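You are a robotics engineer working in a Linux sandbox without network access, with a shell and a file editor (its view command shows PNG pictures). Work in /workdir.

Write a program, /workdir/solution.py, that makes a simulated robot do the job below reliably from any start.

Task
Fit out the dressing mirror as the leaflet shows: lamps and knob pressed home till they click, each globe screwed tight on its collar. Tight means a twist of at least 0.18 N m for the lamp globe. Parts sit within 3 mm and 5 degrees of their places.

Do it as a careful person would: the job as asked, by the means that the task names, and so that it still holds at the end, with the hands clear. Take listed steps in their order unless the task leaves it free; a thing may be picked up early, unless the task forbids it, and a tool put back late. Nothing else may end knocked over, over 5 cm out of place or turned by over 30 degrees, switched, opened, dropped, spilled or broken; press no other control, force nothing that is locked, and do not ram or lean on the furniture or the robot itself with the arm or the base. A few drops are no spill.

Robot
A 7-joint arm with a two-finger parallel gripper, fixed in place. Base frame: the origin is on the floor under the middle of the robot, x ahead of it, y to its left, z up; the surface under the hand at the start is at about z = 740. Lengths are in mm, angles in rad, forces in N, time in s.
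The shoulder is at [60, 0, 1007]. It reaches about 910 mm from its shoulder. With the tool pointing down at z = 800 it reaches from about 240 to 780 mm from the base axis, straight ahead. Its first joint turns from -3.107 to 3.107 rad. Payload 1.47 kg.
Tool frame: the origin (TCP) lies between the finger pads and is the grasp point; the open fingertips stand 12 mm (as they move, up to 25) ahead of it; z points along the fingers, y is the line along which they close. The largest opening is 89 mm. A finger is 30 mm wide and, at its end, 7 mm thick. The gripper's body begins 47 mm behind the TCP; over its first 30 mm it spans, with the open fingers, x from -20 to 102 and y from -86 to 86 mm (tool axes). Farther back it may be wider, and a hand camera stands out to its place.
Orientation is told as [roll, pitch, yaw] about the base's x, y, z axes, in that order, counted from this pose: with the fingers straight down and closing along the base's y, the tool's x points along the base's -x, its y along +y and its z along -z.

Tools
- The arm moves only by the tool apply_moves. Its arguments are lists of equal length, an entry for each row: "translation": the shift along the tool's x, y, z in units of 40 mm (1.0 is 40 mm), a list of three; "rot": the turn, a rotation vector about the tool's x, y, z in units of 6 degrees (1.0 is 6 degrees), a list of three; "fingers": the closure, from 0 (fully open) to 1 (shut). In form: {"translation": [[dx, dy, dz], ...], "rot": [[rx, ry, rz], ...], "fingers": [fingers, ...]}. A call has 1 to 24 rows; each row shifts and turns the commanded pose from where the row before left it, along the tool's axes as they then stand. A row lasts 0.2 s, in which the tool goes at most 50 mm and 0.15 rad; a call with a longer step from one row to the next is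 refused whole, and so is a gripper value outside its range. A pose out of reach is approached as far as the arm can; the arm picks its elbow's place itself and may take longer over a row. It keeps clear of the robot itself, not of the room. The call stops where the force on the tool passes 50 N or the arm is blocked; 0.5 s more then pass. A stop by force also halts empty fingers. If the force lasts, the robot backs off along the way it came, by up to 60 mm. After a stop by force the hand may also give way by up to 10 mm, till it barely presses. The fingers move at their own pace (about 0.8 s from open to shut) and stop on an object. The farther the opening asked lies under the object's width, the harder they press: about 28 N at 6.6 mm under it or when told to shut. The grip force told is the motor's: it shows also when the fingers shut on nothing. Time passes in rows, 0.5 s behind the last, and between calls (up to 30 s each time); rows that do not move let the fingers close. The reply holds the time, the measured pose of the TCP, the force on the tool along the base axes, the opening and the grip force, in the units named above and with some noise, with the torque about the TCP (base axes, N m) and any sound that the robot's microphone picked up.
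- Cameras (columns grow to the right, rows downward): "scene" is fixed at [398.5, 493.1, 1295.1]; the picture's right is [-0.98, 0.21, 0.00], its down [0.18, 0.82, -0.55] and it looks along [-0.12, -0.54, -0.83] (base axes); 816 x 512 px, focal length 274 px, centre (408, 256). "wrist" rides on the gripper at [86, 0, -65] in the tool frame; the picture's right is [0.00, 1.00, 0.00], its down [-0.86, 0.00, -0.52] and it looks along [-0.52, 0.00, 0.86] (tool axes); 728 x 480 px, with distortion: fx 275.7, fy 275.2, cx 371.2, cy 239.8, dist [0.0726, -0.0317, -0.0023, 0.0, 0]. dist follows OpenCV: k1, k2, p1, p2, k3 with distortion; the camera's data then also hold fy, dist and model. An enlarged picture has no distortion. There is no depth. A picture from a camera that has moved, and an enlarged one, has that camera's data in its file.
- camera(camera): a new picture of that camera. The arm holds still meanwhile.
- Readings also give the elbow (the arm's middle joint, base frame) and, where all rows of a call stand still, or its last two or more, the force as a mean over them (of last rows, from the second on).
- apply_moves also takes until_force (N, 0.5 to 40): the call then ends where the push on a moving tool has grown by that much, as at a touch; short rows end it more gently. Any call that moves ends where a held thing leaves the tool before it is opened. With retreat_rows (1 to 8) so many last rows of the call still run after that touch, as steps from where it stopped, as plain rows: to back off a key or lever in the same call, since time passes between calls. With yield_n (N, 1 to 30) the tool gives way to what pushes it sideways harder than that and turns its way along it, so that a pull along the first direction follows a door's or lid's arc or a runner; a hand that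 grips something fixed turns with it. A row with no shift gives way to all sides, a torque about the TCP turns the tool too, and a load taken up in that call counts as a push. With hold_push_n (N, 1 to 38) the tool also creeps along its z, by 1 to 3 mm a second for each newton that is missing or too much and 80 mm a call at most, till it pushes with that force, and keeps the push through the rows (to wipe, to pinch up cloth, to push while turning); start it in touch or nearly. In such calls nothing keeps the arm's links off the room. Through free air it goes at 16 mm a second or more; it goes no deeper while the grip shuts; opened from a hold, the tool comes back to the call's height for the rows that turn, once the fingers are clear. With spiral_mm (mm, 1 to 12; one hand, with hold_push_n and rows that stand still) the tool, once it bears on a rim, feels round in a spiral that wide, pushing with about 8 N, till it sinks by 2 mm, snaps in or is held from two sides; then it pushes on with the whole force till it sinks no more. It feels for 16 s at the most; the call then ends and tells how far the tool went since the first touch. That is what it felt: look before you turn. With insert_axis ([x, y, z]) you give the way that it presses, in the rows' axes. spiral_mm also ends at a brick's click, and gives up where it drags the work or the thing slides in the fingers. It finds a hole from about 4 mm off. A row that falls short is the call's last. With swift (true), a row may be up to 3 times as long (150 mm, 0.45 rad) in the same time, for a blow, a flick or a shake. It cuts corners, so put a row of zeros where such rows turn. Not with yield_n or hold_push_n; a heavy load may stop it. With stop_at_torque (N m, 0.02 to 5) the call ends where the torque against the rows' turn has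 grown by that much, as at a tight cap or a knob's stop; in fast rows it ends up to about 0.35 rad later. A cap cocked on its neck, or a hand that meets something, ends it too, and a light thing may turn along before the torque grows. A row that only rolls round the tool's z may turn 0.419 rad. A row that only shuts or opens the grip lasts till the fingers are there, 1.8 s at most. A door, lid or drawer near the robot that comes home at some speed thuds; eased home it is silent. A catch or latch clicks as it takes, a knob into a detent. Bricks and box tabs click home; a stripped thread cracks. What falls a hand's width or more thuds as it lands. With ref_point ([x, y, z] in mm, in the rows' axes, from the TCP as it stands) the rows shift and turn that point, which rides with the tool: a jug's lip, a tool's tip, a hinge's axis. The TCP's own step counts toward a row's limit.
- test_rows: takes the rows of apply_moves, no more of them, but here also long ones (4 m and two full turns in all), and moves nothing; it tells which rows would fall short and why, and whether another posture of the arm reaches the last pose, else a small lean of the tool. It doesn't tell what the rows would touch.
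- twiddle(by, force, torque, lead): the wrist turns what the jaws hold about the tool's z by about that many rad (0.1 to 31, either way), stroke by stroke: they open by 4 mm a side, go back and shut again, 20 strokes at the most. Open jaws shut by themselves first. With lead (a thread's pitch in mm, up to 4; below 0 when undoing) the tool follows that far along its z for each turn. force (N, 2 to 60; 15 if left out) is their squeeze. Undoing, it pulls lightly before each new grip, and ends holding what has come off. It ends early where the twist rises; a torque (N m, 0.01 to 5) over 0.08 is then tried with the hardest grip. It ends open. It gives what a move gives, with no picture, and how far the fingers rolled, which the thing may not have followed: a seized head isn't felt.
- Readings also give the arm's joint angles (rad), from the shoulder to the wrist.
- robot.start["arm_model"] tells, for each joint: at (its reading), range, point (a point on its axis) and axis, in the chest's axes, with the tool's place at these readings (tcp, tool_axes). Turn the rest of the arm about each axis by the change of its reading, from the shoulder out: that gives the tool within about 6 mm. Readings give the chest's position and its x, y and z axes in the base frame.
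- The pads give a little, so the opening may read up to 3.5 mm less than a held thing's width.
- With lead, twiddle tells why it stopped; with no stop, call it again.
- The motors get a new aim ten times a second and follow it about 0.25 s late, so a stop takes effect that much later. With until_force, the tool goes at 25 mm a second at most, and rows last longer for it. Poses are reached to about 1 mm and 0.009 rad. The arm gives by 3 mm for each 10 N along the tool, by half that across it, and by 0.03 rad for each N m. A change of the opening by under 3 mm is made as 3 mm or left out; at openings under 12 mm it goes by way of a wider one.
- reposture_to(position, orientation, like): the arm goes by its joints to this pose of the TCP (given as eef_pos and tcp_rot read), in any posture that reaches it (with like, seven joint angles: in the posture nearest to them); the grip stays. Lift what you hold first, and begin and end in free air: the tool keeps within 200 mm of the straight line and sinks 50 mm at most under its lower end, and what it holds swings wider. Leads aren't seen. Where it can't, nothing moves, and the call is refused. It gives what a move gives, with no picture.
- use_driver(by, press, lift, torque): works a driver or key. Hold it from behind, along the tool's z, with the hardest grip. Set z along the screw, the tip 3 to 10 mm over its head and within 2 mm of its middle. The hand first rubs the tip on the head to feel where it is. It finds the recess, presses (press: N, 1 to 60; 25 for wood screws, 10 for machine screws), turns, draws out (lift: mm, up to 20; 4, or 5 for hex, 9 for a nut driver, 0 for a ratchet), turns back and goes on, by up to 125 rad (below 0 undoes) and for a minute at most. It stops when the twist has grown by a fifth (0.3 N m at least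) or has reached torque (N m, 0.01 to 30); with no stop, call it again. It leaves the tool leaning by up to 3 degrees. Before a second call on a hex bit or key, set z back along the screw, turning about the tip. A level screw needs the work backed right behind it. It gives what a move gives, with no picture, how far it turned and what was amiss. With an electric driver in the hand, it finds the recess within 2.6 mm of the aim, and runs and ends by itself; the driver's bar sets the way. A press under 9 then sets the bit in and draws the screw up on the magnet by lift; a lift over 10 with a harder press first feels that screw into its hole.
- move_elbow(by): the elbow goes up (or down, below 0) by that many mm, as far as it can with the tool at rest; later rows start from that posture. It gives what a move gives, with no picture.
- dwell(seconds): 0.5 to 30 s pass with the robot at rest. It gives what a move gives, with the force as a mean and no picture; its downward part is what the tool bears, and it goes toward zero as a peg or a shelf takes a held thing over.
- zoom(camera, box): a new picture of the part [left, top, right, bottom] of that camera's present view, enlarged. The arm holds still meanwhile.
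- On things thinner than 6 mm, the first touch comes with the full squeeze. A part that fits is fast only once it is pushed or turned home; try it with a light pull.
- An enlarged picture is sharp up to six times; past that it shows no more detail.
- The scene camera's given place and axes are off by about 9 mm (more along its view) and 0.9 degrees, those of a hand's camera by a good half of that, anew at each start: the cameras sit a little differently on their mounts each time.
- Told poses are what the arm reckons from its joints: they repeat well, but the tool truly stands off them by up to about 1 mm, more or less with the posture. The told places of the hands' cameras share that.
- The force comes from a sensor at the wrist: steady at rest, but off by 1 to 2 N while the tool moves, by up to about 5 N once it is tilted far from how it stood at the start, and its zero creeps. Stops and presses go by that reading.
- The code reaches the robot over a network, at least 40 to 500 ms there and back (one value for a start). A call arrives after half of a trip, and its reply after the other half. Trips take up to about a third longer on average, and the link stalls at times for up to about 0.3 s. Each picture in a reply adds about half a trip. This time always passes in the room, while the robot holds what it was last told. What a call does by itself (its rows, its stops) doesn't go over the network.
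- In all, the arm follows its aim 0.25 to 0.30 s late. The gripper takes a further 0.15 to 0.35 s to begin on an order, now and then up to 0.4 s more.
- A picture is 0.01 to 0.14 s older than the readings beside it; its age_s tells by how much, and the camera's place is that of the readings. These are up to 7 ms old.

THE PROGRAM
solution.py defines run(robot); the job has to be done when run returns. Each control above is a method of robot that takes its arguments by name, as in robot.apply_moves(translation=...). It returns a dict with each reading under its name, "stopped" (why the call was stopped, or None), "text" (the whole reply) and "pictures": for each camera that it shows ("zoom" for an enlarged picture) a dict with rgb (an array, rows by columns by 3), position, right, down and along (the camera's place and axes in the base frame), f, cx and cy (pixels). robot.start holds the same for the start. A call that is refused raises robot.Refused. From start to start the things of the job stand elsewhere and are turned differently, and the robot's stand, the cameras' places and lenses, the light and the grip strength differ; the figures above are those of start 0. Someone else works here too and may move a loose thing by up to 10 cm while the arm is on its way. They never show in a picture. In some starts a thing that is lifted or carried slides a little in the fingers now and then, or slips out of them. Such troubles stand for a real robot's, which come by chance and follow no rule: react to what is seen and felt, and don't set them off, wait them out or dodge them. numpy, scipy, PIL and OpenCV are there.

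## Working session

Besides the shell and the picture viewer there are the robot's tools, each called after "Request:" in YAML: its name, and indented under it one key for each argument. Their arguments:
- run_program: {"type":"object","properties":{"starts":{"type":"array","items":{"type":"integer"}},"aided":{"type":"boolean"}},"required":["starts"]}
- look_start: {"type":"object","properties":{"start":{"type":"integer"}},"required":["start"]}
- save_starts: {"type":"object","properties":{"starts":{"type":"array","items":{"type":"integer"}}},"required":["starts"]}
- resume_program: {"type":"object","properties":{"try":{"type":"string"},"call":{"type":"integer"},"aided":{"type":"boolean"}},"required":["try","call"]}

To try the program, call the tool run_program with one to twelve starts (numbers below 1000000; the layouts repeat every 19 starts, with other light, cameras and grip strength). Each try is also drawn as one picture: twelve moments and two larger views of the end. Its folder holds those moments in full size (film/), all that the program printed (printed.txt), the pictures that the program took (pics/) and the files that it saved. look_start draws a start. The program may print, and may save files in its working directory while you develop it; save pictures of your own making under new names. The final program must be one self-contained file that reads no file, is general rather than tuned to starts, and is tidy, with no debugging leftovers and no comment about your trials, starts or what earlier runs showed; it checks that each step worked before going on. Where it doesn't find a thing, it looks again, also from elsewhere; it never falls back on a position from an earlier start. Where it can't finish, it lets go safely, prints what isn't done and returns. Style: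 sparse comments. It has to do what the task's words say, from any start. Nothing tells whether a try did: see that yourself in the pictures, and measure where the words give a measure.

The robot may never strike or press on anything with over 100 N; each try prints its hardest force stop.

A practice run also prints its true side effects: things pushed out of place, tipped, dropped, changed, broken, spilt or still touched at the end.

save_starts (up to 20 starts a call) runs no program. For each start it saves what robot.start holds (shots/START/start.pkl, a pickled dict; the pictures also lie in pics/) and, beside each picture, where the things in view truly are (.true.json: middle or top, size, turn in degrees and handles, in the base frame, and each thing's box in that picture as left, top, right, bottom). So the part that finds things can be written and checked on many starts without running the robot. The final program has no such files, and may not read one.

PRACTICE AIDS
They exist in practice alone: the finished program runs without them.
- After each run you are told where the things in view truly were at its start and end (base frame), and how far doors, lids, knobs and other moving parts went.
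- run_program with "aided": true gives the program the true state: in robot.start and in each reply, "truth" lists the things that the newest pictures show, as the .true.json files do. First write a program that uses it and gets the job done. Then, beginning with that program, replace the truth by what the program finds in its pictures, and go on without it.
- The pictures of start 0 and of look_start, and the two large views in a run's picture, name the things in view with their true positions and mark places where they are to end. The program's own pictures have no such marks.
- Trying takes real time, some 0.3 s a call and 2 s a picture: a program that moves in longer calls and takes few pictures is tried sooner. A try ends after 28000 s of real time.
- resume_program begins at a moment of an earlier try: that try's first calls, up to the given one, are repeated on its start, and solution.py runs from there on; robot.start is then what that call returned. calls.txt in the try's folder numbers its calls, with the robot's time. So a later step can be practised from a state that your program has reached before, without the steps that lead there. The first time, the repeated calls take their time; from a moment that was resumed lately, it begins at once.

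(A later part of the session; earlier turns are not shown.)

Request:
run_program:
  starts: [6]

```text
start 6: the program ran to its end; ended at 122 s after 69 calls; force stops 0; side effects: none; picture: runs/030_start6/film.png
truly, at the start (base frame, mm): mirror frame middle [445.0, 389.0, 763.0], turned -43.0 degrees; lamp collar middle [194.0, 555.0, 752.0], turned -16.0 degrees; lamp collar middle [148.0, 508.0, 752.0], turned 21.0 degrees; lamp collar middle [264.0, 493.0, 752.0], turned 122.0 degrees; lamp collar middle [91.0, 534.0, 752.0], turned -41.0 degrees; lamp collar middle [156.0, 676.0, 749.0], turned 22.0 degrees; lamp collar middle [222.0, 434.0, 752.0], turned 46.0 degrees; warm lamp capsule middle [263.0, 696.0, 748.0], turned 50.0 degrees; lamp globe middle [486.0, 96.0, 773.0], turned 92.0 degrees; daylight lamp capsule middle [301.0, 730.0, 748.0], turned -57.0 degrees; lamp globe middle [569.0, 20.0, 773.0], turned -118.0 degrees; warm lamp capsule middle [388.0, 624.0, 748.0], turned 93.0 degrees; lamp globe middle [560.0, 175.0, 773.0], turned -35.0 degrees; warm lamp capsule middle [244.0, 603.0, 756.0], turned -124.0 degrees; lamp globe middle [773.0, 45.0, 764.0], turned -136.0 degrees; daylight lamp capsule middle [197.0, 721.0, 751.0], turned 90.0 degrees
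truly, at the end (base frame, mm): mirror frame middle [445.0, 389.0, 763.0], turned -43.0 degrees; lamp collar middle [194.0, 555.0, 752.0], turned -16.0 degrees; lamp collar middle [148.0, 508.0, 752.0], turned 21.0 degrees; lamp collar middle [264.0, 493.0, 752.0], turned 122.0 degrees; lamp collar middle [91.0, 534.0, 752.0], turned -41.0 degrees; lamp collar middle [156.0, 676.0, 749.0], turned 22.0 degrees; lamp collar middle [222.0, 434.0, 752.0], turned 46.0 degrees; warm lamp capsule middle [263.0, 696.0, 748.0], turned 50.0 degrees; lamp globe middle [486.0, 96.0, 773.0], turned 92.0 degrees; daylight lamp capsule middle [301.0, 730.0, 748.0], turned -57.0 degrees; lamp globe middle [569.0, 20.0, 773.0], turned -118.0 degrees; warm lamp capsule middle [388.0, 624.0, 748.0], turned 93.0 degrees; lamp globe middle [560.0, 175.0, 773.0], turned -35.0 degrees; warm lamp capsule middle [244.0, 603.0, 756.0], turned -124.0 degrees; lamp globe middle [773.0, 45.0, 764.0], turned -136.0 degrees; daylight lamp capsule middle [197.0, 721.0, 751.0], turned 90.0 degrees
2 step 640 [ 0.1  0.9  0.7  1.4 -0.6  1.1 -2.8]
  aim [-1.3  0.  -4. ] p [ 0.1 -0.1  0.1] F [ 0.5 -0.2  5.2] [0. 0. 0.] None
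  aim [-2.6  0.  -8. ] p [0.  0.  0.1] F [-0.5 -1.2 10.6] [0. 0. 0.] None
  aim [ -4.   0. -12.] p [0.  0.  0.1] F [-0.  -1.4 15.3] [0. 0. 0.] None
  aim [ -5.3   0.  -16. ] p [-0.1 -0.   0.1] F [-0.2 -1.5 20.2] [0. 0. 0.] None
  aim [ -6.6   0.  -20. ] p [-0.2  0.   0.2] F [-2.  -2.5 25.9] [0. 0. 0.] None
0 step 485 [-0.4  0.5  1.   2.1 -0.7  0.8 -2.7]
  aim [-1.3 -0.  -4. ] p [-0.   0.1  0. ] F [-0.8  0.   8. ] [0. 0. 0.] None
  aim [-2.6 -0.  -8. ] p [-0.1  0.1  0. ] F [-2.  -0.3 15.9] [0. 0. 0.] None
  aim [ -4.  -0. -12.] p [-0.   0.1  0. ] F [-4.2 -1.7 24.4] [0. 0. 0.] None
  aim [ -5.3  -0.  -16. ] p [-0.1  0.1  0. ] F [-5.3 -1.8 32.4] [0. 0. 0.] None
  aim [ -6.6  -0.  -20. ] p [-0.2  0.1  0.1] F [-5.8 -2.  38.3] [0. 0. 0.] None
2 hold 640 [ 0.1  0.9  0.7  1.4 -0.6  1.1 -2.8]
  aim [0. 0. 0.] p [ 0.5  0.2 -0.1] F [-10.9  -1.1  19.7] [-8.8 -0.7 17.3] None
  aim [0. 0. 0.] p [ 0.7  0.3 -0.2] F [-15.3  -2.1  34.5] [-16.   -2.2  33.2] None
0 hold 485 [-0.5  0.5  1.   2.1 -0.7  0.8 -2.7]
  aim [0. 0. 0.] p [0.1 0.1 0. ] F [-9.1 -1.6 20.8] [-8.3 -1.8 18.8] None
  aim [0. 0. 0.] p [0.1 0.1 0. ] F [-17.7  -4.5  35.7] [-15.5  -3.4  34.3] None
3 yield 633 [ 0.5  0.9  0.7  1.4 -0.6  1.1 -2.8]
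  aim [0. 0. 0.] p [0.4 0.1 0. ] F [-2.2 -0.6 19.7] [-3.7 -0.8 16.4] None
  aim [0. 0. 0.] p [0.5 0.1 0. ] F [-0.9 -1.2 35.1] [-2.4 -0.9 32.3] None
1 yield 476 [-0.   0.5  1.1  2.2 -0.7  0.8 -2.7]
  aim [0. 0. 0.] p [0.1 0.1 0. ] F [-2.8  0.2 22.5] [-3.5 -0.6 18.1] None
  aim [0. 0. 0.] p [0.1 0.1 0. ] F [-3.4 -0.8 37.3] [-2.5 -0.5 33.7] None
3 step 633 [ 0.9  0.7  0.   1.5 -0.   1.   1.6]
  aim [-1.3  0.  -4. ] p [ 0.1 -0.   0.1] F [-0.1 -0.6  5.2] [0. 0. 0.] None
  aim [-2.6  0.  -8. ] p [ 0.1 -0.1  0.1] F [-0.9 -1.1  9.9] [0. 0. 0.] None
  aim [ -4.   0. -12.] p [ 0.1 -0.1  0.1] F [-2.6 -0.4 15. ] [0. 0. 0.] None
  aim [ -5.3   0.  -16. ] p [-0.1 -0.1  0.1] F [-2.8 -0.9 19.7] [0. 0. 0.] None
  aim [ -6.6   0.  -20. ] p [-0.2 -0.   0.1] F [-2.2 -0.8 23. ] [0. 0. 0.] None
```

```bash
cd /workdir; wc -l src/*; cat src/a_base.py src/b_arm.py
```

```text
   70 src/a_base.py
  158 src/b_arm.py
  102 src/c_view.py
   74 src/d_frame.py
  157 src/e_shape.py
  145 src/f_detect.py
  145 src/g_world.py
  249 src/h_plan.py
  469 src/i_job.py
 1569 total
"""Fits out the dressing mirror: collars, warm lamps, daylight lamps, globes, knob."""
import copy
import math
from dataclasses import dataclass

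import cv2
import numpy as np
from scipy.ndimage import minimum_filter1d
from scipy.optimize import least_squares
from scipy.spatial.transform import Rotation

UP = np.array([0.0, 0.0, 1.0])
DEG = math.pi / 180
TABLE, BOARD, DECK, RIM = 740.0, 748.0, 768.0, 786.0


class Setback(Exception):
    """A step went wrong in a way that another attempt may mend."""


def norm(v):
    return np.linalg.norm(v, axis=-1)


def unit(v):
    v = np.asarray(v, float)
    return v / (norm(v)[..., None] + 1e-12)


def turn(v):
    return cv2.Rodrigues(np.asarray(v, float))[0]


def rotvec(R):
    return Rotation.from_matrix(R).as_rotvec()


def flat(angle):
    return np.array([math.cos(angle), math.sin(angle), 0.0])


def heading(v):
    return math.atan2(v[1], v[0])


def wrap(angle):
    return (angle + math.pi) % math.tau - math.pi


def tilt(axis):
    return math.acos(np.clip(axis[2], -1, 1))


def leaning(angle, toward):
    return math.cos(angle) * UP + math.sin(angle) * flat(toward)


def basis(axis):
    x = unit(np.cross([0.31, 0.9, 0.3], axis))
    return np.stack([x, np.cross(axis, x), axis], 1)


def grid(*axes):
    return np.stack(np.meshgrid(*axes, indexing="ij"), -1).reshape(-1, len(axes)).astype(float)


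def at_height(p, z):
    return np.array([p[0], p[1], z])


# ---------------------------------------------------------------- arm

DOWN = np.diag([-1.0, 1.0, -1.0])
SHOULDER = np.array([60.0, 0.0, 1007.0])
LIMITS = np.array([[-3.05, 3.05], [-2.02, 2.05], [-3.05, 3.05], [-0.05, 3.155],
                   [-3.05, 3.05], [-1.655, 3.1], [-3.05, 3.05]])
WIDEST = 88.9


def bearing(p):
    return heading(p - SHOULDER)


def radius(p):
    return norm((p - SHOULDER)[..., :2])


def hand(side, pitch=0.0):
    """Tool axes with the camera toward the heading `side`, raised by `pitch`."""
    return turn([0, 0, side + math.pi]) @ DOWN @ turn([0, pitch, 0])


def tip(opening):
    """How far the fingertips stand ahead of the TCP."""
    return math.sqrt(55 ** 2 - (opening / 2 - 9) ** 2) - 30.04


def postures(p, R):
    """Elbow-up joint solutions for a tool pose, sampled over the last joint, best first."""
    q7 = np.tile(np.arange(-2.9, 2.91, 0.04), 2)
    branch = np.repeat([1, -1], len(q7) // 2)
    c7, s7, z = np.cos(q7)[:, None], np.sin(q7)[:, None], R[:, 2]
    axis6 = -s7 * R[:, 0] - c7 * R[:, 1]
    wrist = p + 76 * (s7 * R[:, 1] - c7 * R[:, 0]) - 247 * z - SHOULDER
    bend = (norm(wrist) ** 2 - 297.67 ** 2 - 351.16 ** 2) / (2 * 297.67 * 351.16)
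    wrist = unit(wrist)
    q4 = 0.3998 + np.arccos(np.clip(bend, -1, 1))
    lift = np.arctan2(52.5 + 351.16 * np.sin(q4 - 0.2225), 293 + 351.16 * np.cos(q4 - 0.2225))
    along = (wrist * axis6).sum(1)
    across = axis6 - along[:, None] * wrist
    c = -along / np.tan(q4 - lift) / (norm(across) + 1e-9)
    s = branch * np.sqrt(np.maximum(1 - c * c, 0))
    sag = c[:, None] * unit(across) + s[:, None] * np.cross(wrist, unit(across))
    cl, sl, c4, s4 = (f(a)[:, None] for a in (lift, q4) for f in (np.cos, np.sin))
    x3, y3, z3 = sl * wrist + cl * sag, np.cross(wrist, sag), cl * wrist - sl * sag
    x4, forearm = c4 * x3 - s4 * z3, s4 * x3 + c4 * z3
    q5 = np.arctan2(-(axis6 * x4).sum(1), (axis6 * y3).sum(1))
    q6 = np.arctan2(np.cross(axis6, forearm) @ z, forearm @ z)
    Q = np.vstack([np.stack([np.arctan2(k * z3[:, 1], k * z3[:, 0]), k * np.arccos(np.clip(z3[:, 2], -1, 1)),
                             np.arctan2(k * y3[:, 2], -k * x3[:, 2]), q4, q5, q6, q7], 1) for k in (1, -1)])
    swivel = np.tile(np.arccos(np.clip(-sag[:, 2] / norm(wrist[:, :2]), -1, 1)), 2)
    room = np.minimum(Q - LIMITS[:, 0], LIMITS[:, 1] - Q).min(1)
    cost = (2 * swivel ** 2 + 0.3 * Q[:, 2] ** 2 + 0.15 * Q[:, 4] ** 2 + 30 * np.maximum(0.6 - Q[:, 5], 0) ** 2
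            + 20 * np.maximum(0.4 - room, 0) ** 2 + 14 * np.maximum(np.abs(Q[:, 3] - 1.7) - 0.75, 0) ** 2
            + 20 * np.maximum(-0.15 - Q[:, 1], 0) ** 2)
    ok = np.tile((np.abs(bend) < 1) & (np.abs(c) < 1), 2)
    ok &= (room > 0.12) & (swivel < 0.9) & (np.abs(Q[:, 2]) < 1.9) & (np.abs(Q[:, 3] - 1.75) < 1.15) & (Q[:, 5] > 0.15)
    order = np.argsort(cost[ok])
    return Q[ok][order], cost[ok][order]


class Arm:
    def __init__(self, robot):
        self.robot = robot
        start, model = robot.start, robot.start["arm_model"]
        axes, origin = np.array(start["chest axes"]).T, np.array(start["chest position"])
        self.rest = np.array(model["at"])
        self.pivots = np.array(model["point"]) @ axes.T + origin
        self.hinges = unit(np.array(model["axis"]) @ axes.T)
        self.tool = axes @ model["tcp"] + origin, turn(rotvec(axes @ np.array(model["tool_axes"]).T))
        self.mount = np.zeros(7)
        self.closure = 0.0
        self.sounds = ""
        self.read(start)
        self.aim = self.p, self.R

    def read(self, reply):
        self.p = np.array(reply["eef_pos"], float) - self.mount[6] * UP
        self.R = Rotation.from_euler("xyz", reply["tcp_rot"]).as_matrix() @ DOWN
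        self.q = np.array(reply["joint angles"])
        self.width, self.stopped = reply["width"], reply.get("stopped")
        self.last = reply  #DEBUG
        self.sounds += str(reply.get("heard") or "")
        return reply

    def forward(self, q):
        """Tool place, tool axes and the Jacobian (turns weighted as 100 mm per rad)."""
        R, t, pivots, hinges = np.eye(3), np.zeros(3), np.empty((7, 3)), np.empty((7, 3))
        for i in range(7):
            pivots[i], hinges[i] = R @ self.pivots[i] + t, R @ self.hinges[i]
            R = R @ turn(self.hinges[i] * (q[i] - self.rest[i]))
            t = pivots[i] - R @ self.pivots[i]
        p = R @ self.tool[0] + t
        return p, R @ self.tool[1], np.vstack([np.cross(hinges, p - pivots).T, 100 * hinges.T])

    def move(self, p, R=None, opening=None, step=40.0, rest=0, **options):
        """Straight move of the commanded pose; tells whether it was stopped on the way."""
        p0, R0 = self.aim
        R = R0 if R is None else R
        if opening is not None:
            self.closure = float(np.clip(1 - opening / WIDEST, 0, 1))
        spin = rotvec(R0.T @ R)
        n = max(1, math.ceil(norm(p - p0) / step), math.ceil(norm(spin) / 0.13))
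        shifts = [((R0 @ turn(spin * i / n)).T @ (p - p0) / n / 40).tolist() for i in range(n)] + [[0, 0, 0]] * rest
        spins = [(spin / n / (6 * DEG)).tolist()] * n + [[0, 0, 0]] * rest
        for i in range(0, n + rest, 24):
            rows = shifts[i:i + 24]
            reply = self.read(self.robot.apply_moves(
                translation=rows, rot=spins[i:i + 24], fingers=[self.closure] * len(rows), **options))
            if reply["stopped"]:
                self.aim = self.p, self.R
                return True
        self.aim = (p, R) if options or norm(self.p - p) < 5 else (self.p, self.R)
        return False

    def grip(self, opening):
        self.move(self.aim[0], opening=opening)

    def route(self, start, end, clear, stride, depth=0):
        """Postures to pass through so that the tool keeps near the straight line and `clear` holds."""
        shares = np.linspace(0, 1, 13)[:, None]
        poses = [self.forward(q)[:2] for q in start + shares * (end - start)]
        path = np.array([p for p, _ in poses])
        line = path[0] + shares * (path[-1] - path[0])
        free = all(clear(p, R) for p, R in poses[1:-1])
        straight = path[:, 2].min() > line[:, 2].min() - 25 and norm(path - line).max() < 130
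        if depth > 2 or (free and straight and np.abs(end - start).max() < stride):
            return [end]
        q = (start + end) / 2
        q[1] -= 0.0 if free else 0.1
        return self.route(start, q, clear, stride, depth + 1) + self.route(q, end, clear, stride, depth + 1)

    def jump(self, p, R, q):
        angles = Rotation.from_matrix(R @ DOWN).as_euler("xyz")
        told = p + self.mount[6] * UP
        reply = self.read(self.robot.reposture_to(position=told.tolist(), orientation=angles.tolist(), like=q.tolist()))
        if reply["stopped"]:
            self.aim = self.p, self.R
            raise Setback("the arm was stopped on its way")
        self.aim = p, R

    def fly(self, p, R, clear):
        """Goes by the joints to a pose in free air."""
        Q, cost = postures(p, R)
        for stride in (2.8, 1.2, 1.2, 0.8) if len(Q) else ():
            q = Q[np.argmin(cost + 0.03 * ((Q - self.q) ** 2).sum(1))]
            try:
                for via in self.route(self.q, q, clear, stride)[:-1]:
                    self.jump(*self.forward(via)[:2], via)
                return self.jump(p, R, q)
            except self.robot.Refused as refusal:
                note('REFUSED', stride, self.q, q, self.route(self.q, q, clear, stride))  #DEBUG
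                if stride < 2:
                    cost = cost + 2 * (norm(Q - q) < 0.4)
                    self.move(at_height(SHOULDER, max(self.p[2], 960)) + 480 * flat(bearing(self.p)))
        raise Setback("the arm finds no way there")
```

```bash
cd /workdir; cat src/i_job.py
```

```text
# ---------------------------------------------------------------- the job

STEPS = (("collar", range(6)), ("warm", range(4)), ("daylight", (4, 5)), ("globe", range(6)), ("knob", (SHAFT,)))
SURVEY = ((-70, 220), (-70, 470), (170, 440), (170, 220), (200, 0), (170, -220), (170, -440), (-70, -470), (-70, -220))
OUTSKIRTS = ((-150, 0), (-130, 330), (30, 680), (330, 330), (330, -330), (30, -680), (-130, -330))
ENGAGED = {"collar": 9.0, "warm": 4.5, "daylight": 4.5, "globe": 2.3, "knob": 4.0}
TIGHT = 0.3


class Stuck(Exception):
    """The job cannot go on."""


class Job:
    def __init__(self, robot):
        self.robot, self.arm, self.world = robot, Arm(robot), World()
        self.held = None
        self.strayed = None

    # ---- moving and looking

    def carried(self):
        """The held part in the base frame."""
        return Part(self.held.kind, self.arm.p + self.arm.R @ self.held.p, self.arm.R @ self.held.axis)

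    def excess(self):
        """A function that tells how deep the hand and its load would lie in their surroundings at a pose."""
        around = skyline(self.world, 18)
        points = np.vstack([fingers(self.arm.width), BODY]
                           + ([self.held.shape.skin(self.held.p, self.held.axis, 40)] if self.held else []))
        return lambda p, R: around.depth(p + points @ R.T)

    def go(self, p, R=None, **options):
        if self.arm.move(p, R, **options) or norm(self.arm.p - p) > 4:
            raise Setback("the hand did not get where it was sent")

    def travel(self, p, R):
        """Up, across in free air, and straight down to a pose."""
        arm, excess = self.arm, self.excess()
        if norm(p - arm.p) < 70 and norm(rotvec(arm.R.T @ R)) < 0.4 and p[2] > arm.p[2] - 10 and excess(p, R) < 15:
            return self.go(p, R)
        if excess(*arm.aim) > -22 and arm.move(lifted(*arm.aim, excess)):
            raise Setback("the hand was stopped as it rose")
        above = lifted(p, R, excess)
        arm.fly(above, R, lambda p, R: excess(p, R) < -10)
        if norm(above - p) > 0:
            self.go(p)

    def snap(self, *balls):
        """An enlarged wrist picture that takes in some (centre, radius) balls, blind where the fingers show."""
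        arm, corners = self.arm, []
        for centre, size in balls:
            x = ((centre - arm.p) @ arm.R - CAMERA) @ CAMERA_AXES
            corners += [PICTURE / 2 + FOCAL * (x[:2] + way * size * norm(x) / x[2]) / x[2] for way in (-1, 1)]
        low, high = np.min(corners, 0), np.max(corners, 0)
        size = PICTURE * np.clip(((high - low) / PICTURE).max(), 1 / 5, 1 / 1.3)
        corner = np.clip((low + high - size) / 2, 0, PICTURE - size)
        reply = self.robot.zoom(camera="wrist", box=[int(c) for c in np.r_[corner, corner + size]])
        view = View(reply["pictures"]["zoom"], arm.mount)
        for finger in np.split(fingers(arm.width), 2):
            view.blind |= hull(view.blind.shape, view.pixels(arm.p + finger @ arm.R.T))
        if self.held:
            load = self.carried()
            view.blind |= hull(view.blind.shape, view.pixels(load.shape.skin(load.p, load.axis, 7)))
        debug_view(self, view, reply)  #DEBUG
        return view

    def look(self, p, distance, size, side=0.0, lean=0.0):
        """A picture of the things round p, from as near the wished side and lean as the arm can manage."""
        excess, poses = self.excess(), []
        for turned, leant in grid(np.arange(-3, 5) * math.pi / 4, [0, 0.25, 0.5]):
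            pose = viewpoint(p, distance, bearing(p) + side + turned, lean + leant)
            poses.append((strain(*pose, (0,)) + 0.7 * abs(turned) + 3 * leant + max(excess(*pose) + 20, 0), pose))
        for cost, pose in sorted(poses, key=lambda option: option[0])[:3]:
            if cost < 30:
                try:
                    self.travel(*pose)
                    return [self.snap((p, size))]
                except Setback:
                    self.check_hold()
        return []

    # ---- finding things

    def fit_frame(self, views, mount=None):
        world = self.world
        for reach in (20, 6):
            sightings = sight_sockets(views, world.frame, [world.mark(i) for i in range(SHAFT)], reach)
            if len({tuple(xy) for _, xy, _, _ in sightings}) < 4:
                return False
            world.frame, misses = adjust(world.frame, sightings, mount)
        note("frame", world.frame.centre, world.frame.yaw / DEG, self.arm.mount, len(misses), np.percentile(misses, [50, 80, 100]))  #DEBUG
        return np.percentile(misses, 80) < 1.2

    def find_frame(self):
        """Spots the frame, first with the scene camera, and gives a wrist picture of it."""
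        world = self.world
        yaws = np.arange(0, 360, 3) * DEG if world.frame is None else world.frame.yaw + np.arange(-60, 61, 3) * DEG
        frame, quality = spot_frame(View(self.robot.camera(camera="scene")["pictures"]["scene"]), yaws)
        places = [frame.centre] if quality > 0.15 else [world.frame.centre] if world.frame else []
        for place in places + [at_height(SHOULDER + 550 * flat(bearing(self.arm.p) + a), DECK) for a in (0, 0.6, -0.6, 1.2, -1.2)]:
            for view in self.look(place, 310, 170):
                frame, quality = spot_frame(view, yaws)
                if quality > 0.2:
                    world.frame = frame
                    return [view]
        raise Stuck("the mirror frame is not to be seen")

    def refind_frame(self):
        for _ in range(3):
            if self.fit_frame(self.find_frame() + self.look(self.world.frame.centre, 290, 170, lean=0.4)):
                return
        raise Stuck("the sockets are not to be seen")

    def sweep(self, spots):
        frame = self.world.frame
        ahead = frame.yaw + round(wrap(bearing(frame.centre) - frame.yaw) / (math.pi / 2)) * math.pi / 2
        places = [Slab(frame.centre, ahead).point(xy, TABLE) for xy in spots]
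        return [view for p in places for view in self.look(p, 330, 175, wrap(ahead - bearing(p)) / 2)]

    def get_bearings(self):
        """Finds the frame, calibrates the wrist camera on its sockets and surveys the table."""
        world = self.world
        for _ in range(3):
            views = self.find_frame()
            for side, lean in ((-1.5, 0), (1.5, 0), (0, 0.6)):
                views += self.look(world.frame.centre, 290, 160, side, lean)
            views += self.sweep(SURVEY)
            self.fit_frame(views, self.arm.mount)
            world.chart(views)
            socket = min((world.seat(i, RIM) for i in range(SHAFT)), key=lambda p: abs(radius(p) - 580))
            near = [view for side, lean in ((0, 0.6), (-1.5, -0.3), (0, -0.3), (1.5, -0.3))
                    for view in self.look(socket, 175, 55, side, lean)]
            if self.fit_frame(views + near, self.arm.mount):
                return self.restock(views)
        raise Stuck("the camera cannot be calibrated on the sockets")

    def restock(self, views, on_frame=False):
        """Brings the list of loose parts up to date with what the pictures show."""
        world, known = self.world, []
        for part in world.parts:
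            if best_views(world, views, part.p, 2 * part.shape.size):
                again = settle(world, views, part.kind, part.p, 5, [part.axis])
                if again is None or again.score < CREDIBLE:
                    note("gone", part.kind, part.p, again and again.score)  #DEBUG
                    continue
                part.p, part.axis, part.score = again.p, again.axis, again.score
            known.append(part)

        def allowed(p):
            return world.may_hold(p) and (on_frame or not world.frame.covers(p)) and any(shows(v, p, 30) for v in views)

        world.parts = find_parts(world, views, allowed, known)
        debug_stock(self, views, known)  #DEBUG

    def choose(self, kind):
        """The loose part of a kind that is easiest to take; searches ever wider while there is none."""
        world = self.world
        if self.strayed is not None:
            place, self.strayed = at_height(self.strayed, BOARD), None
            self.restock(self.look(place, 300, 160) + self.look(place, 280, 150, lean=0.45), on_frame=True)
        for spots in (((0, 0),) + SURVEY, OUTSKIRTS, ((30, 60), (-30, -60)) + SURVEY, None):
            parts = [part for part in world.parts if part.kind == kind and len(part.failed) < 5]
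            if any(part.score > 0.8 for part in parts) or (parts and spots is not OUTSKIRTS and len(parts[0].failed) < 1):
                break
            if spots is None:
                raise Stuck(f"no loose {kind} is to be found")
            self.restock(self.sweep(spots), on_frame=True)

        def effort(part):
            grasp = plan_grasp(world, part)
            doubt = 3 * len(part.failed) + 100 * max(0.9 - part.score, 0)
            return (grasp.cost if grasp else 60) + doubt - 20 * world.frame.covers(part.p)

        return min(parts, key=effort)

    # ---- taking and holding

    def pick(self, part):
        world, arm = self.world, self.arm
        others = [x for x in world.parts if x is not part]
        views = self.look(part.p, 225, 80)
        self.restock(views)
        twins = [x for x in world.parts if x.kind == part.kind and x not in others]
        if not twins:
            self.strayed = part.p
            raise Setback(f"the {part.kind} is not where it was")
        part = min(twins, key=lambda x: norm(x.p - part.p))
        grasp = plan_grasp(world, part)
        for _ in range(3):
            if grasp is None:
                part.failed += (DOWN,)
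                raise Setback(f"there is no room to take the {part.kind}")
            arm.grip(grasp.opening + 8)
            self.travel(grasp.above(HOVER), grasp.R)
            views = views[:1] + [self.snap((part.p, 36))]
            again = settle(world, views, part.kind, part.p, 5, [part.axis])
            debug_fit(self, views[-1], again, "hover")  #DEBUG
            if again is None or likeness(views[-1:], part.kind, again.p, again.axis) < 0.4:
                part.failed += (grasp.R,)
                raise Setback(f"the {part.kind} does not show under the hand")
            part.p, part.axis = again.p, again.axis
            before, grasp = grasp, plan_grasp(world, part, grasp.R)
            if grasp and norm(rotvec(before.R.T @ grasp.R)) < 0.3:
                break
        else:
            raise Setback(f"no grasp on the {part.kind} holds up")
        note("grasp", part.kind, part.p, tilt(part.axis) / DEG, "cost", grasp.cost, "pitch", math.asin(grasp.R[2, 0]) / DEG, grasp.width, grasp.opening, (part.p - grasp.p) @ grasp.R)  #DEBUG
        part.failed += (grasp.R,)
        self.go(grasp.above(HOVER - 10), grasp.R, opening=grasp.opening)
        if arm.move(grasp.p, step=3, until_force=5):
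            note("touch", arm.p - grasp.p)  #DEBUG
            if arm.p[2] > grasp.p[2] + 2:
                raise Setback(f"the fingers met something beside the {part.kind}")
            arm.move(arm.p + 0.7 * UP)
        arm.grip(0)
        note("shut", arm.width, arm.last["wrist_force"])  #DEBUG
        if not 12 < arm.width < grasp.width + 3:
            arm.grip(grasp.opening)
            raise Setback(f"the fingers missed the {part.kind}")
        world.parts.remove(part)
        self.held = Part(part.kind, (part.p - arm.p) @ arm.R * [1, 0, 1], part.axis @ arm.R)
        self.go(grasp.above(HOVER), step=15)
        if arm.width < grasp.width - 3.5:
            self.gauge(self.snap((self.carried().p, 34)))

    def check_hold(self):
        if self.held and (self.arm.width < 10 or self.arm.stopped):
            self.arm.grip(0)
        if self.held and self.arm.width < 10:
            kind, self.strayed, self.held = self.held.kind, self.carried().p, None
            raise Setback(f"the {kind} slipped from the fingers")

    def gauge(self, view):
        """Measures how the held part lies in the fingers."""
        self.check_hold()
        arm, load, view = self.arm, self.carried(), copy.copy(view)
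        view.blind = np.zeros_like(view.blind)
        swung = [turn(arm.R[:, 1] * angle * DEG) @ load.axis for angle in (0, -12, 12, -25, 25)]
        for axes, reach in ((swung, 7), (fan((0, 1), (30, 8), (60, 14), (90, 18), (120, 14), (150, 8), (180, 1)), 16)):
            guesses = [(score, p, axis) for axis in axes for score, p in scan(view, load.shape, load.p, axis, reach)]
            guesses = [(0, load.p, load.axis)] + sorted(guesses, key=lambda guess: -guess[0])[:3]
            fits = [fit([view], load.shape, p, axis, True, 0.05) for _, p, axis in guesses]
            scores = [support([view], load.shape, *pose) / USUAL_SUPPORT[load.kind] for pose in fits]
            p, axis = fits[int(np.argmax(scores + np.eye(len(fits))[0] * 0.08))]
            debug_fit(self, view, Part(load.kind, p, axis, max(scores)), "held")  #DEBUG
            note("held", (p - arm.p) @ arm.R - self.held.p, upright_pitch(self.held.axis) / DEG, upright_pitch(axis @ arm.R) / DEG, (axis @ arm.R)[1] / DEG, scores)  #DEBUG
            if max(scores) > 0.6:
                self.held.p, self.held.axis = (p - arm.p) @ arm.R, axis @ arm.R
                if load.kind == "collar" and self.held.axis[2] > 0:
                    self.held.axis = -self.held.axis
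                return

    def let_go(self):
        self.arm.grip(self.arm.width + 11)
        self.held = None

    def lay_down(self):
        """Lays the held part on a free spot, so that it can be taken in a better way."""
        world, arm, before = self.world, self.arm, None
        for _ in range(4):
            pose = plan_laying(world, self.held, arm.width, arm.p, before)
            if pose is None:
                raise Setback("there is no free spot within reach")
            p, R = pose
            if before is not None and norm(rotvec(before[1].T @ R)) < 0.3 and norm(before[0] - p) < 25:
                break
            self.travel(p + HOVER * UP, R)
            self.gauge(self.snap((self.carried().p, 34)))
            before = pose
        self.travel(p + 30 * UP, R)
        stopped = arm.move(p - 0.7 * UP, step=2.5, until_force=4)
        self.check_hold()
        note("lay", stopped, arm.p - p, self.carried(), math.asin(R[2, 0]) / DEG)  #DEBUG
        if stopped and arm.p[2] > p[2] + 4:
            self.restock(self.look(self.carried().p * [1, 1, 0] + BOARD * UP, 260, 110))
            raise Setback("the spot is not free")
        world.parts.append(self.carried())
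        self.let_go()
        self.go(arm.aim[0] + HOVER * UP)

    # ---- fitting

    def sight_seat(self, view, number):
        """The middle of a seat as the picture shows it."""
        shape, z = self.world.mark(number)
        expected = self.world.seat(number, z)
        for p in [expected] + [p for _, p in scan(view, shape, expected, UP, 5)]:
            p, _ = fit([view], shape, p, UP, height=5)
            note("seat", p - expected, support([view], shape, p, UP))  #DEBUG
            debug_fit(self, view, (shape, p, UP), "seat")  #DEBUG
            if support([view], shape, p, UP) > 0.33 and norm(p - expected) < 4:
                return p
        self.refind_frame()
        if norm(self.world.seat(number, z) - expected) > 1.5:
            raise Setback("the frame has moved")
        return expected

    def peer(self, seat, R):
        """Hovers with the load over a seat, drawn back till both show in one picture."""
        arm, held = self.arm, self.held
        p = seat + (held.shape.below(UP) + (60 if held.kind == "globe" else 42)) * UP - R @ held.p
        back = -np.cross(UP, R[:, 1])

        def elevations(points):
            return np.arctan2(points[:, 0] - CAMERA[0], points[:, 2] - CAMERA[2])

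        screen = elevations(np.vstack([fingers(arm.width), held.shape.skin(held.p, held.axis, 7)])).max()
        while elevations((seat + circle(15, 0, 12)[0] - p) @ R).min() < screen and len(postures(p + 5 * back, R)[0]):
            p = p + 5 * back
        self.travel(p + max(self.excess()(p, R), 0) * UP, R)
        return self.snap((self.carried().p, held.shape.size + 7), (seat, 24))

    def insert(self, number):
        """Lowers the held part onto its seat; gives the seat's middle, or None if the part sits badly in the hand."""
        world, arm, held = self.world, self.arm, self.held
        entry = (SHAFT_TOP if number == SHAFT else RIM) + held.shape.below(UP)
        seat, R = world.seat(number, RIM), None
        for _ in range(3):
            pose = plan_seating(world, held, arm.width, at_height(seat, SEATED[held.kind]), R)
            if pose is None:
                return None
            R, view = pose[1], self.peer(seat, pose[1])
            self.gauge(view)
            if regrasps(held.kind, held.axis, 7):
                return None
            seat = self.sight_seat(view, number)
            p, R = plan_seating(world, held, arm.width, at_height(seat, SEATED[held.kind]), R) or (None, None)
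            room = 0 if p is None else entry - (p + R @ held.p)[2]
            if room < 3.5:
                return None
            self.travel(p + (room + 35) * UP, R)
            if not arm.move(p + (room + 3) * UP, step=5, until_force=6):
                arm.move(p, step=1.2, until_force=7)
            engaged = entry - min(ENGAGED[held.kind], room - 1)
            note("insert", held.kind, number, "room", room, "depth", entry - self.carried().p[2], "off", (arm.p - p)[:2], arm.last["wrist_force"], bool(arm.last["stopped"]), arm.sounds)  #DEBUG
            if engaged < self.carried().p[2] < entry + 4 and arm.width > 10:
                arm.move(arm.aim[0], hold_push_n=9, spiral_mm=3, insert_axis=(-UP @ arm.R).tolist())
                note("  spiral depth", entry - self.carried().p[2], "off", (arm.p - p)[:2], arm.last["stopped"], arm.sounds)  #DEBUG
            self.check_hold()
            if self.carried().p[2] < engaged:
                return (seat + at_height(self.carried().p, seat[2])) / 2
            self.go(arm.aim[0] + 30 * UP)
        raise Setback(f"the {held.kind} does not go onto its seat")

    def inspect(self, kind, seat, high=3.5):
        """Checks, from several sides if need be, that a part stands upright on a seat and not too high."""
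        goal = at_height(seat, SEATED[kind])
        shape, origin = RING if kind == "collar" else SHAPES[kind], goal
        if kind in LAMPS:
            shape, origin = LIT_SOCKET, at_height(seat, RIM)
        for side in (None, 1.5, -1.5):
            for view in [self.snap((goal, 36))] if side is None else self.look(goal, 190, 45, side, 0.5):
                score, rise, shift = max((support([view], shape, origin + [*shift, rise], UP) - 0.03 * norm(shift), rise, tuple(shift))
                                         for rise in np.arange(-3, 14) for shift in np.vstack([[0, 0], 0.7 * CORNERS]))
                note("inspect", kind, score / USUAL_SUPPORT[kind], rise, shift)  #DEBUG
                debug_fit(self, view, (shape, origin + [*shift, rise], UP), "insp")  #DEBUG
                if score > 0.55 * USUAL_SUPPORT[kind] and rise < high:
                    return True
        return False

    def press(self, kind, seat):
        """Presses a lamp or the knob with the shut fingertips until it clicks."""
        arm = self.arm
        p = at_height(seat, SEATED[kind] + SHAPES[kind].profile[:, 1].max() + tip(0))
        arm.grip(0)
        excess = self.excess()
        R = min((hand(bearing(p) + side) for side in np.arange(12) * 30 * DEG),
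                key=lambda R: strain(p, R) + abs(R[:, 1] @ flat(bearing(p))) + excess(p + 15 * UP, R) / 10)
        self.travel(p + 15 * UP, R)
        arm.move(p - 4 * UP, step=1.5, until_force=4)
        note("press touch", arm.p - p, arm.last["stopped"])  #DEBUG
        # The arm yields outward under load, so the push slants inward.
        push = -UP - 0.33 * flat(bearing(p))
        for force in (32, 40, 40):
            if "snap" in arm.sounds or arm.p[2] < p[2] - 3:
                break
            touch = at_height(p, arm.p[2])
            stopped = arm.move(touch + push * force, step=2, until_force=force)
            note("press", force, arm.p - p, arm.last["wrist_force"], arm.last["stopped"], arm.sounds)  #DEBUG
            if not stopped or "snap" not in arm.sounds:
                arm.move(touch)
        arm.move(p + HOVER * UP, opening=50)
        return "snap" in arm.sounds

    def screw(self, seat):
        """Turns the globe that rests on a socket's thread until it is tight."""
        arm = self.arm
        if norm((arm.p - seat)[:2]) > 1.5 or tilt(-arm.R[:, 2]) > 3 * DEG:
            p = at_height(seat, self.carried().p[2] + tip(arm.width) - 8)
            arm.grip(arm.width + 14)
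            self.go(p, hand(heading(arm.R[:, 0])), step=10)
        self.held = None
        for _ in range(3):
            reply = arm.read(self.robot.twiddle(by=25, force=15, torque=TIGHT, lead=2))
            note("twiddle", arm.p - seat, arm.width, {k: reply.get(k) for k in ("stopped", "fingers rolled", "strokes")}, arm.sounds)  #DEBUG
            if reply["stopped"]:
                break
        arm.aim = arm.p, arm.R
        arm.grip(66)
        arm.move(arm.aim[0] + 55 * UP)
        return "torque" in str(reply["stopped"])

    def secure(self, kind, seat):
        """Makes an inserted part fast and tells whether it is."""
        arm = self.arm
        if kind == "globe":
            return self.screw(seat) and self.inspect(kind, seat)
        self.let_go()
        arm.move(arm.aim[0] + (HOVER + 8) * UP)
        if kind != "collar" and "snap" not in arm.sounds and not (self.inspect(kind, seat, 12) and self.press(kind, seat)):
            return False
        return self.inspect(kind, seat)

    def install(self, kind, number):
        arm, balks = self.arm, 0
        for _ in range(16):
            try:
                self.check_hold()
                if not self.held:
                    self.pick(self.choose(kind))
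                    balks = 0
                arm.sounds = ""
                balks += 1
                seat = None if balks > 2 or regrasps(kind, self.held.axis, 7) else self.insert(number)
                if seat is None:
                    self.lay_down()
                elif self.secure(kind, seat):
                    return self.world.fitted[number].append(kind)
                else:
                    self.strayed = seat
                    raise Setback(f"the {kind} is not home")
            except (Setback, self.robot.Refused) as trouble:
                note("TROUBLE", trouble)  #DEBUG
                pass
                debug_trouble(self)  #DEBUG
        raise Stuck(f"the {kind} could not be fitted")

    def withdraw(self):
        arm = self.arm
        try:
            self.check_hold()
            if self.held:
                self.lay_down()
        except (Setback, self.robot.Refused):
            if self.held:
                arm.move(at_height(arm.p, BOARD), step=4, until_force=4)
                self.let_go()
        arm.move(arm.aim[0] + max(self.excess()(*arm.aim) + 100, 0) * UP)

    def undone(self):
        return [f"{kind} on {'the shaft' if number == SHAFT else f'socket {number + 1}'}"
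                for kind, numbers in STEPS for number in numbers if kind not in self.world.fitted[number]]


def run(robot):
    job = Job(robot)
    try:
        if not debug_resume(job):  #DEBUG
            job.get_bearings()  #DEDENT
        for kind, numbers in STEPS:
            for number in numbers:
                if debug_skip(job, kind, number): continue  #DEBUG
                job.install(kind, number)
    except (Stuck, Setback, robot.Refused) as trouble:
        print(f"Stopping: {trouble}")
    finally: debug_end(job)  #DEBUG
    job.withdraw()
    print("Not done: " + ", ".join(job.undone()) if job.undone() else "The mirror is fitted out.")
```

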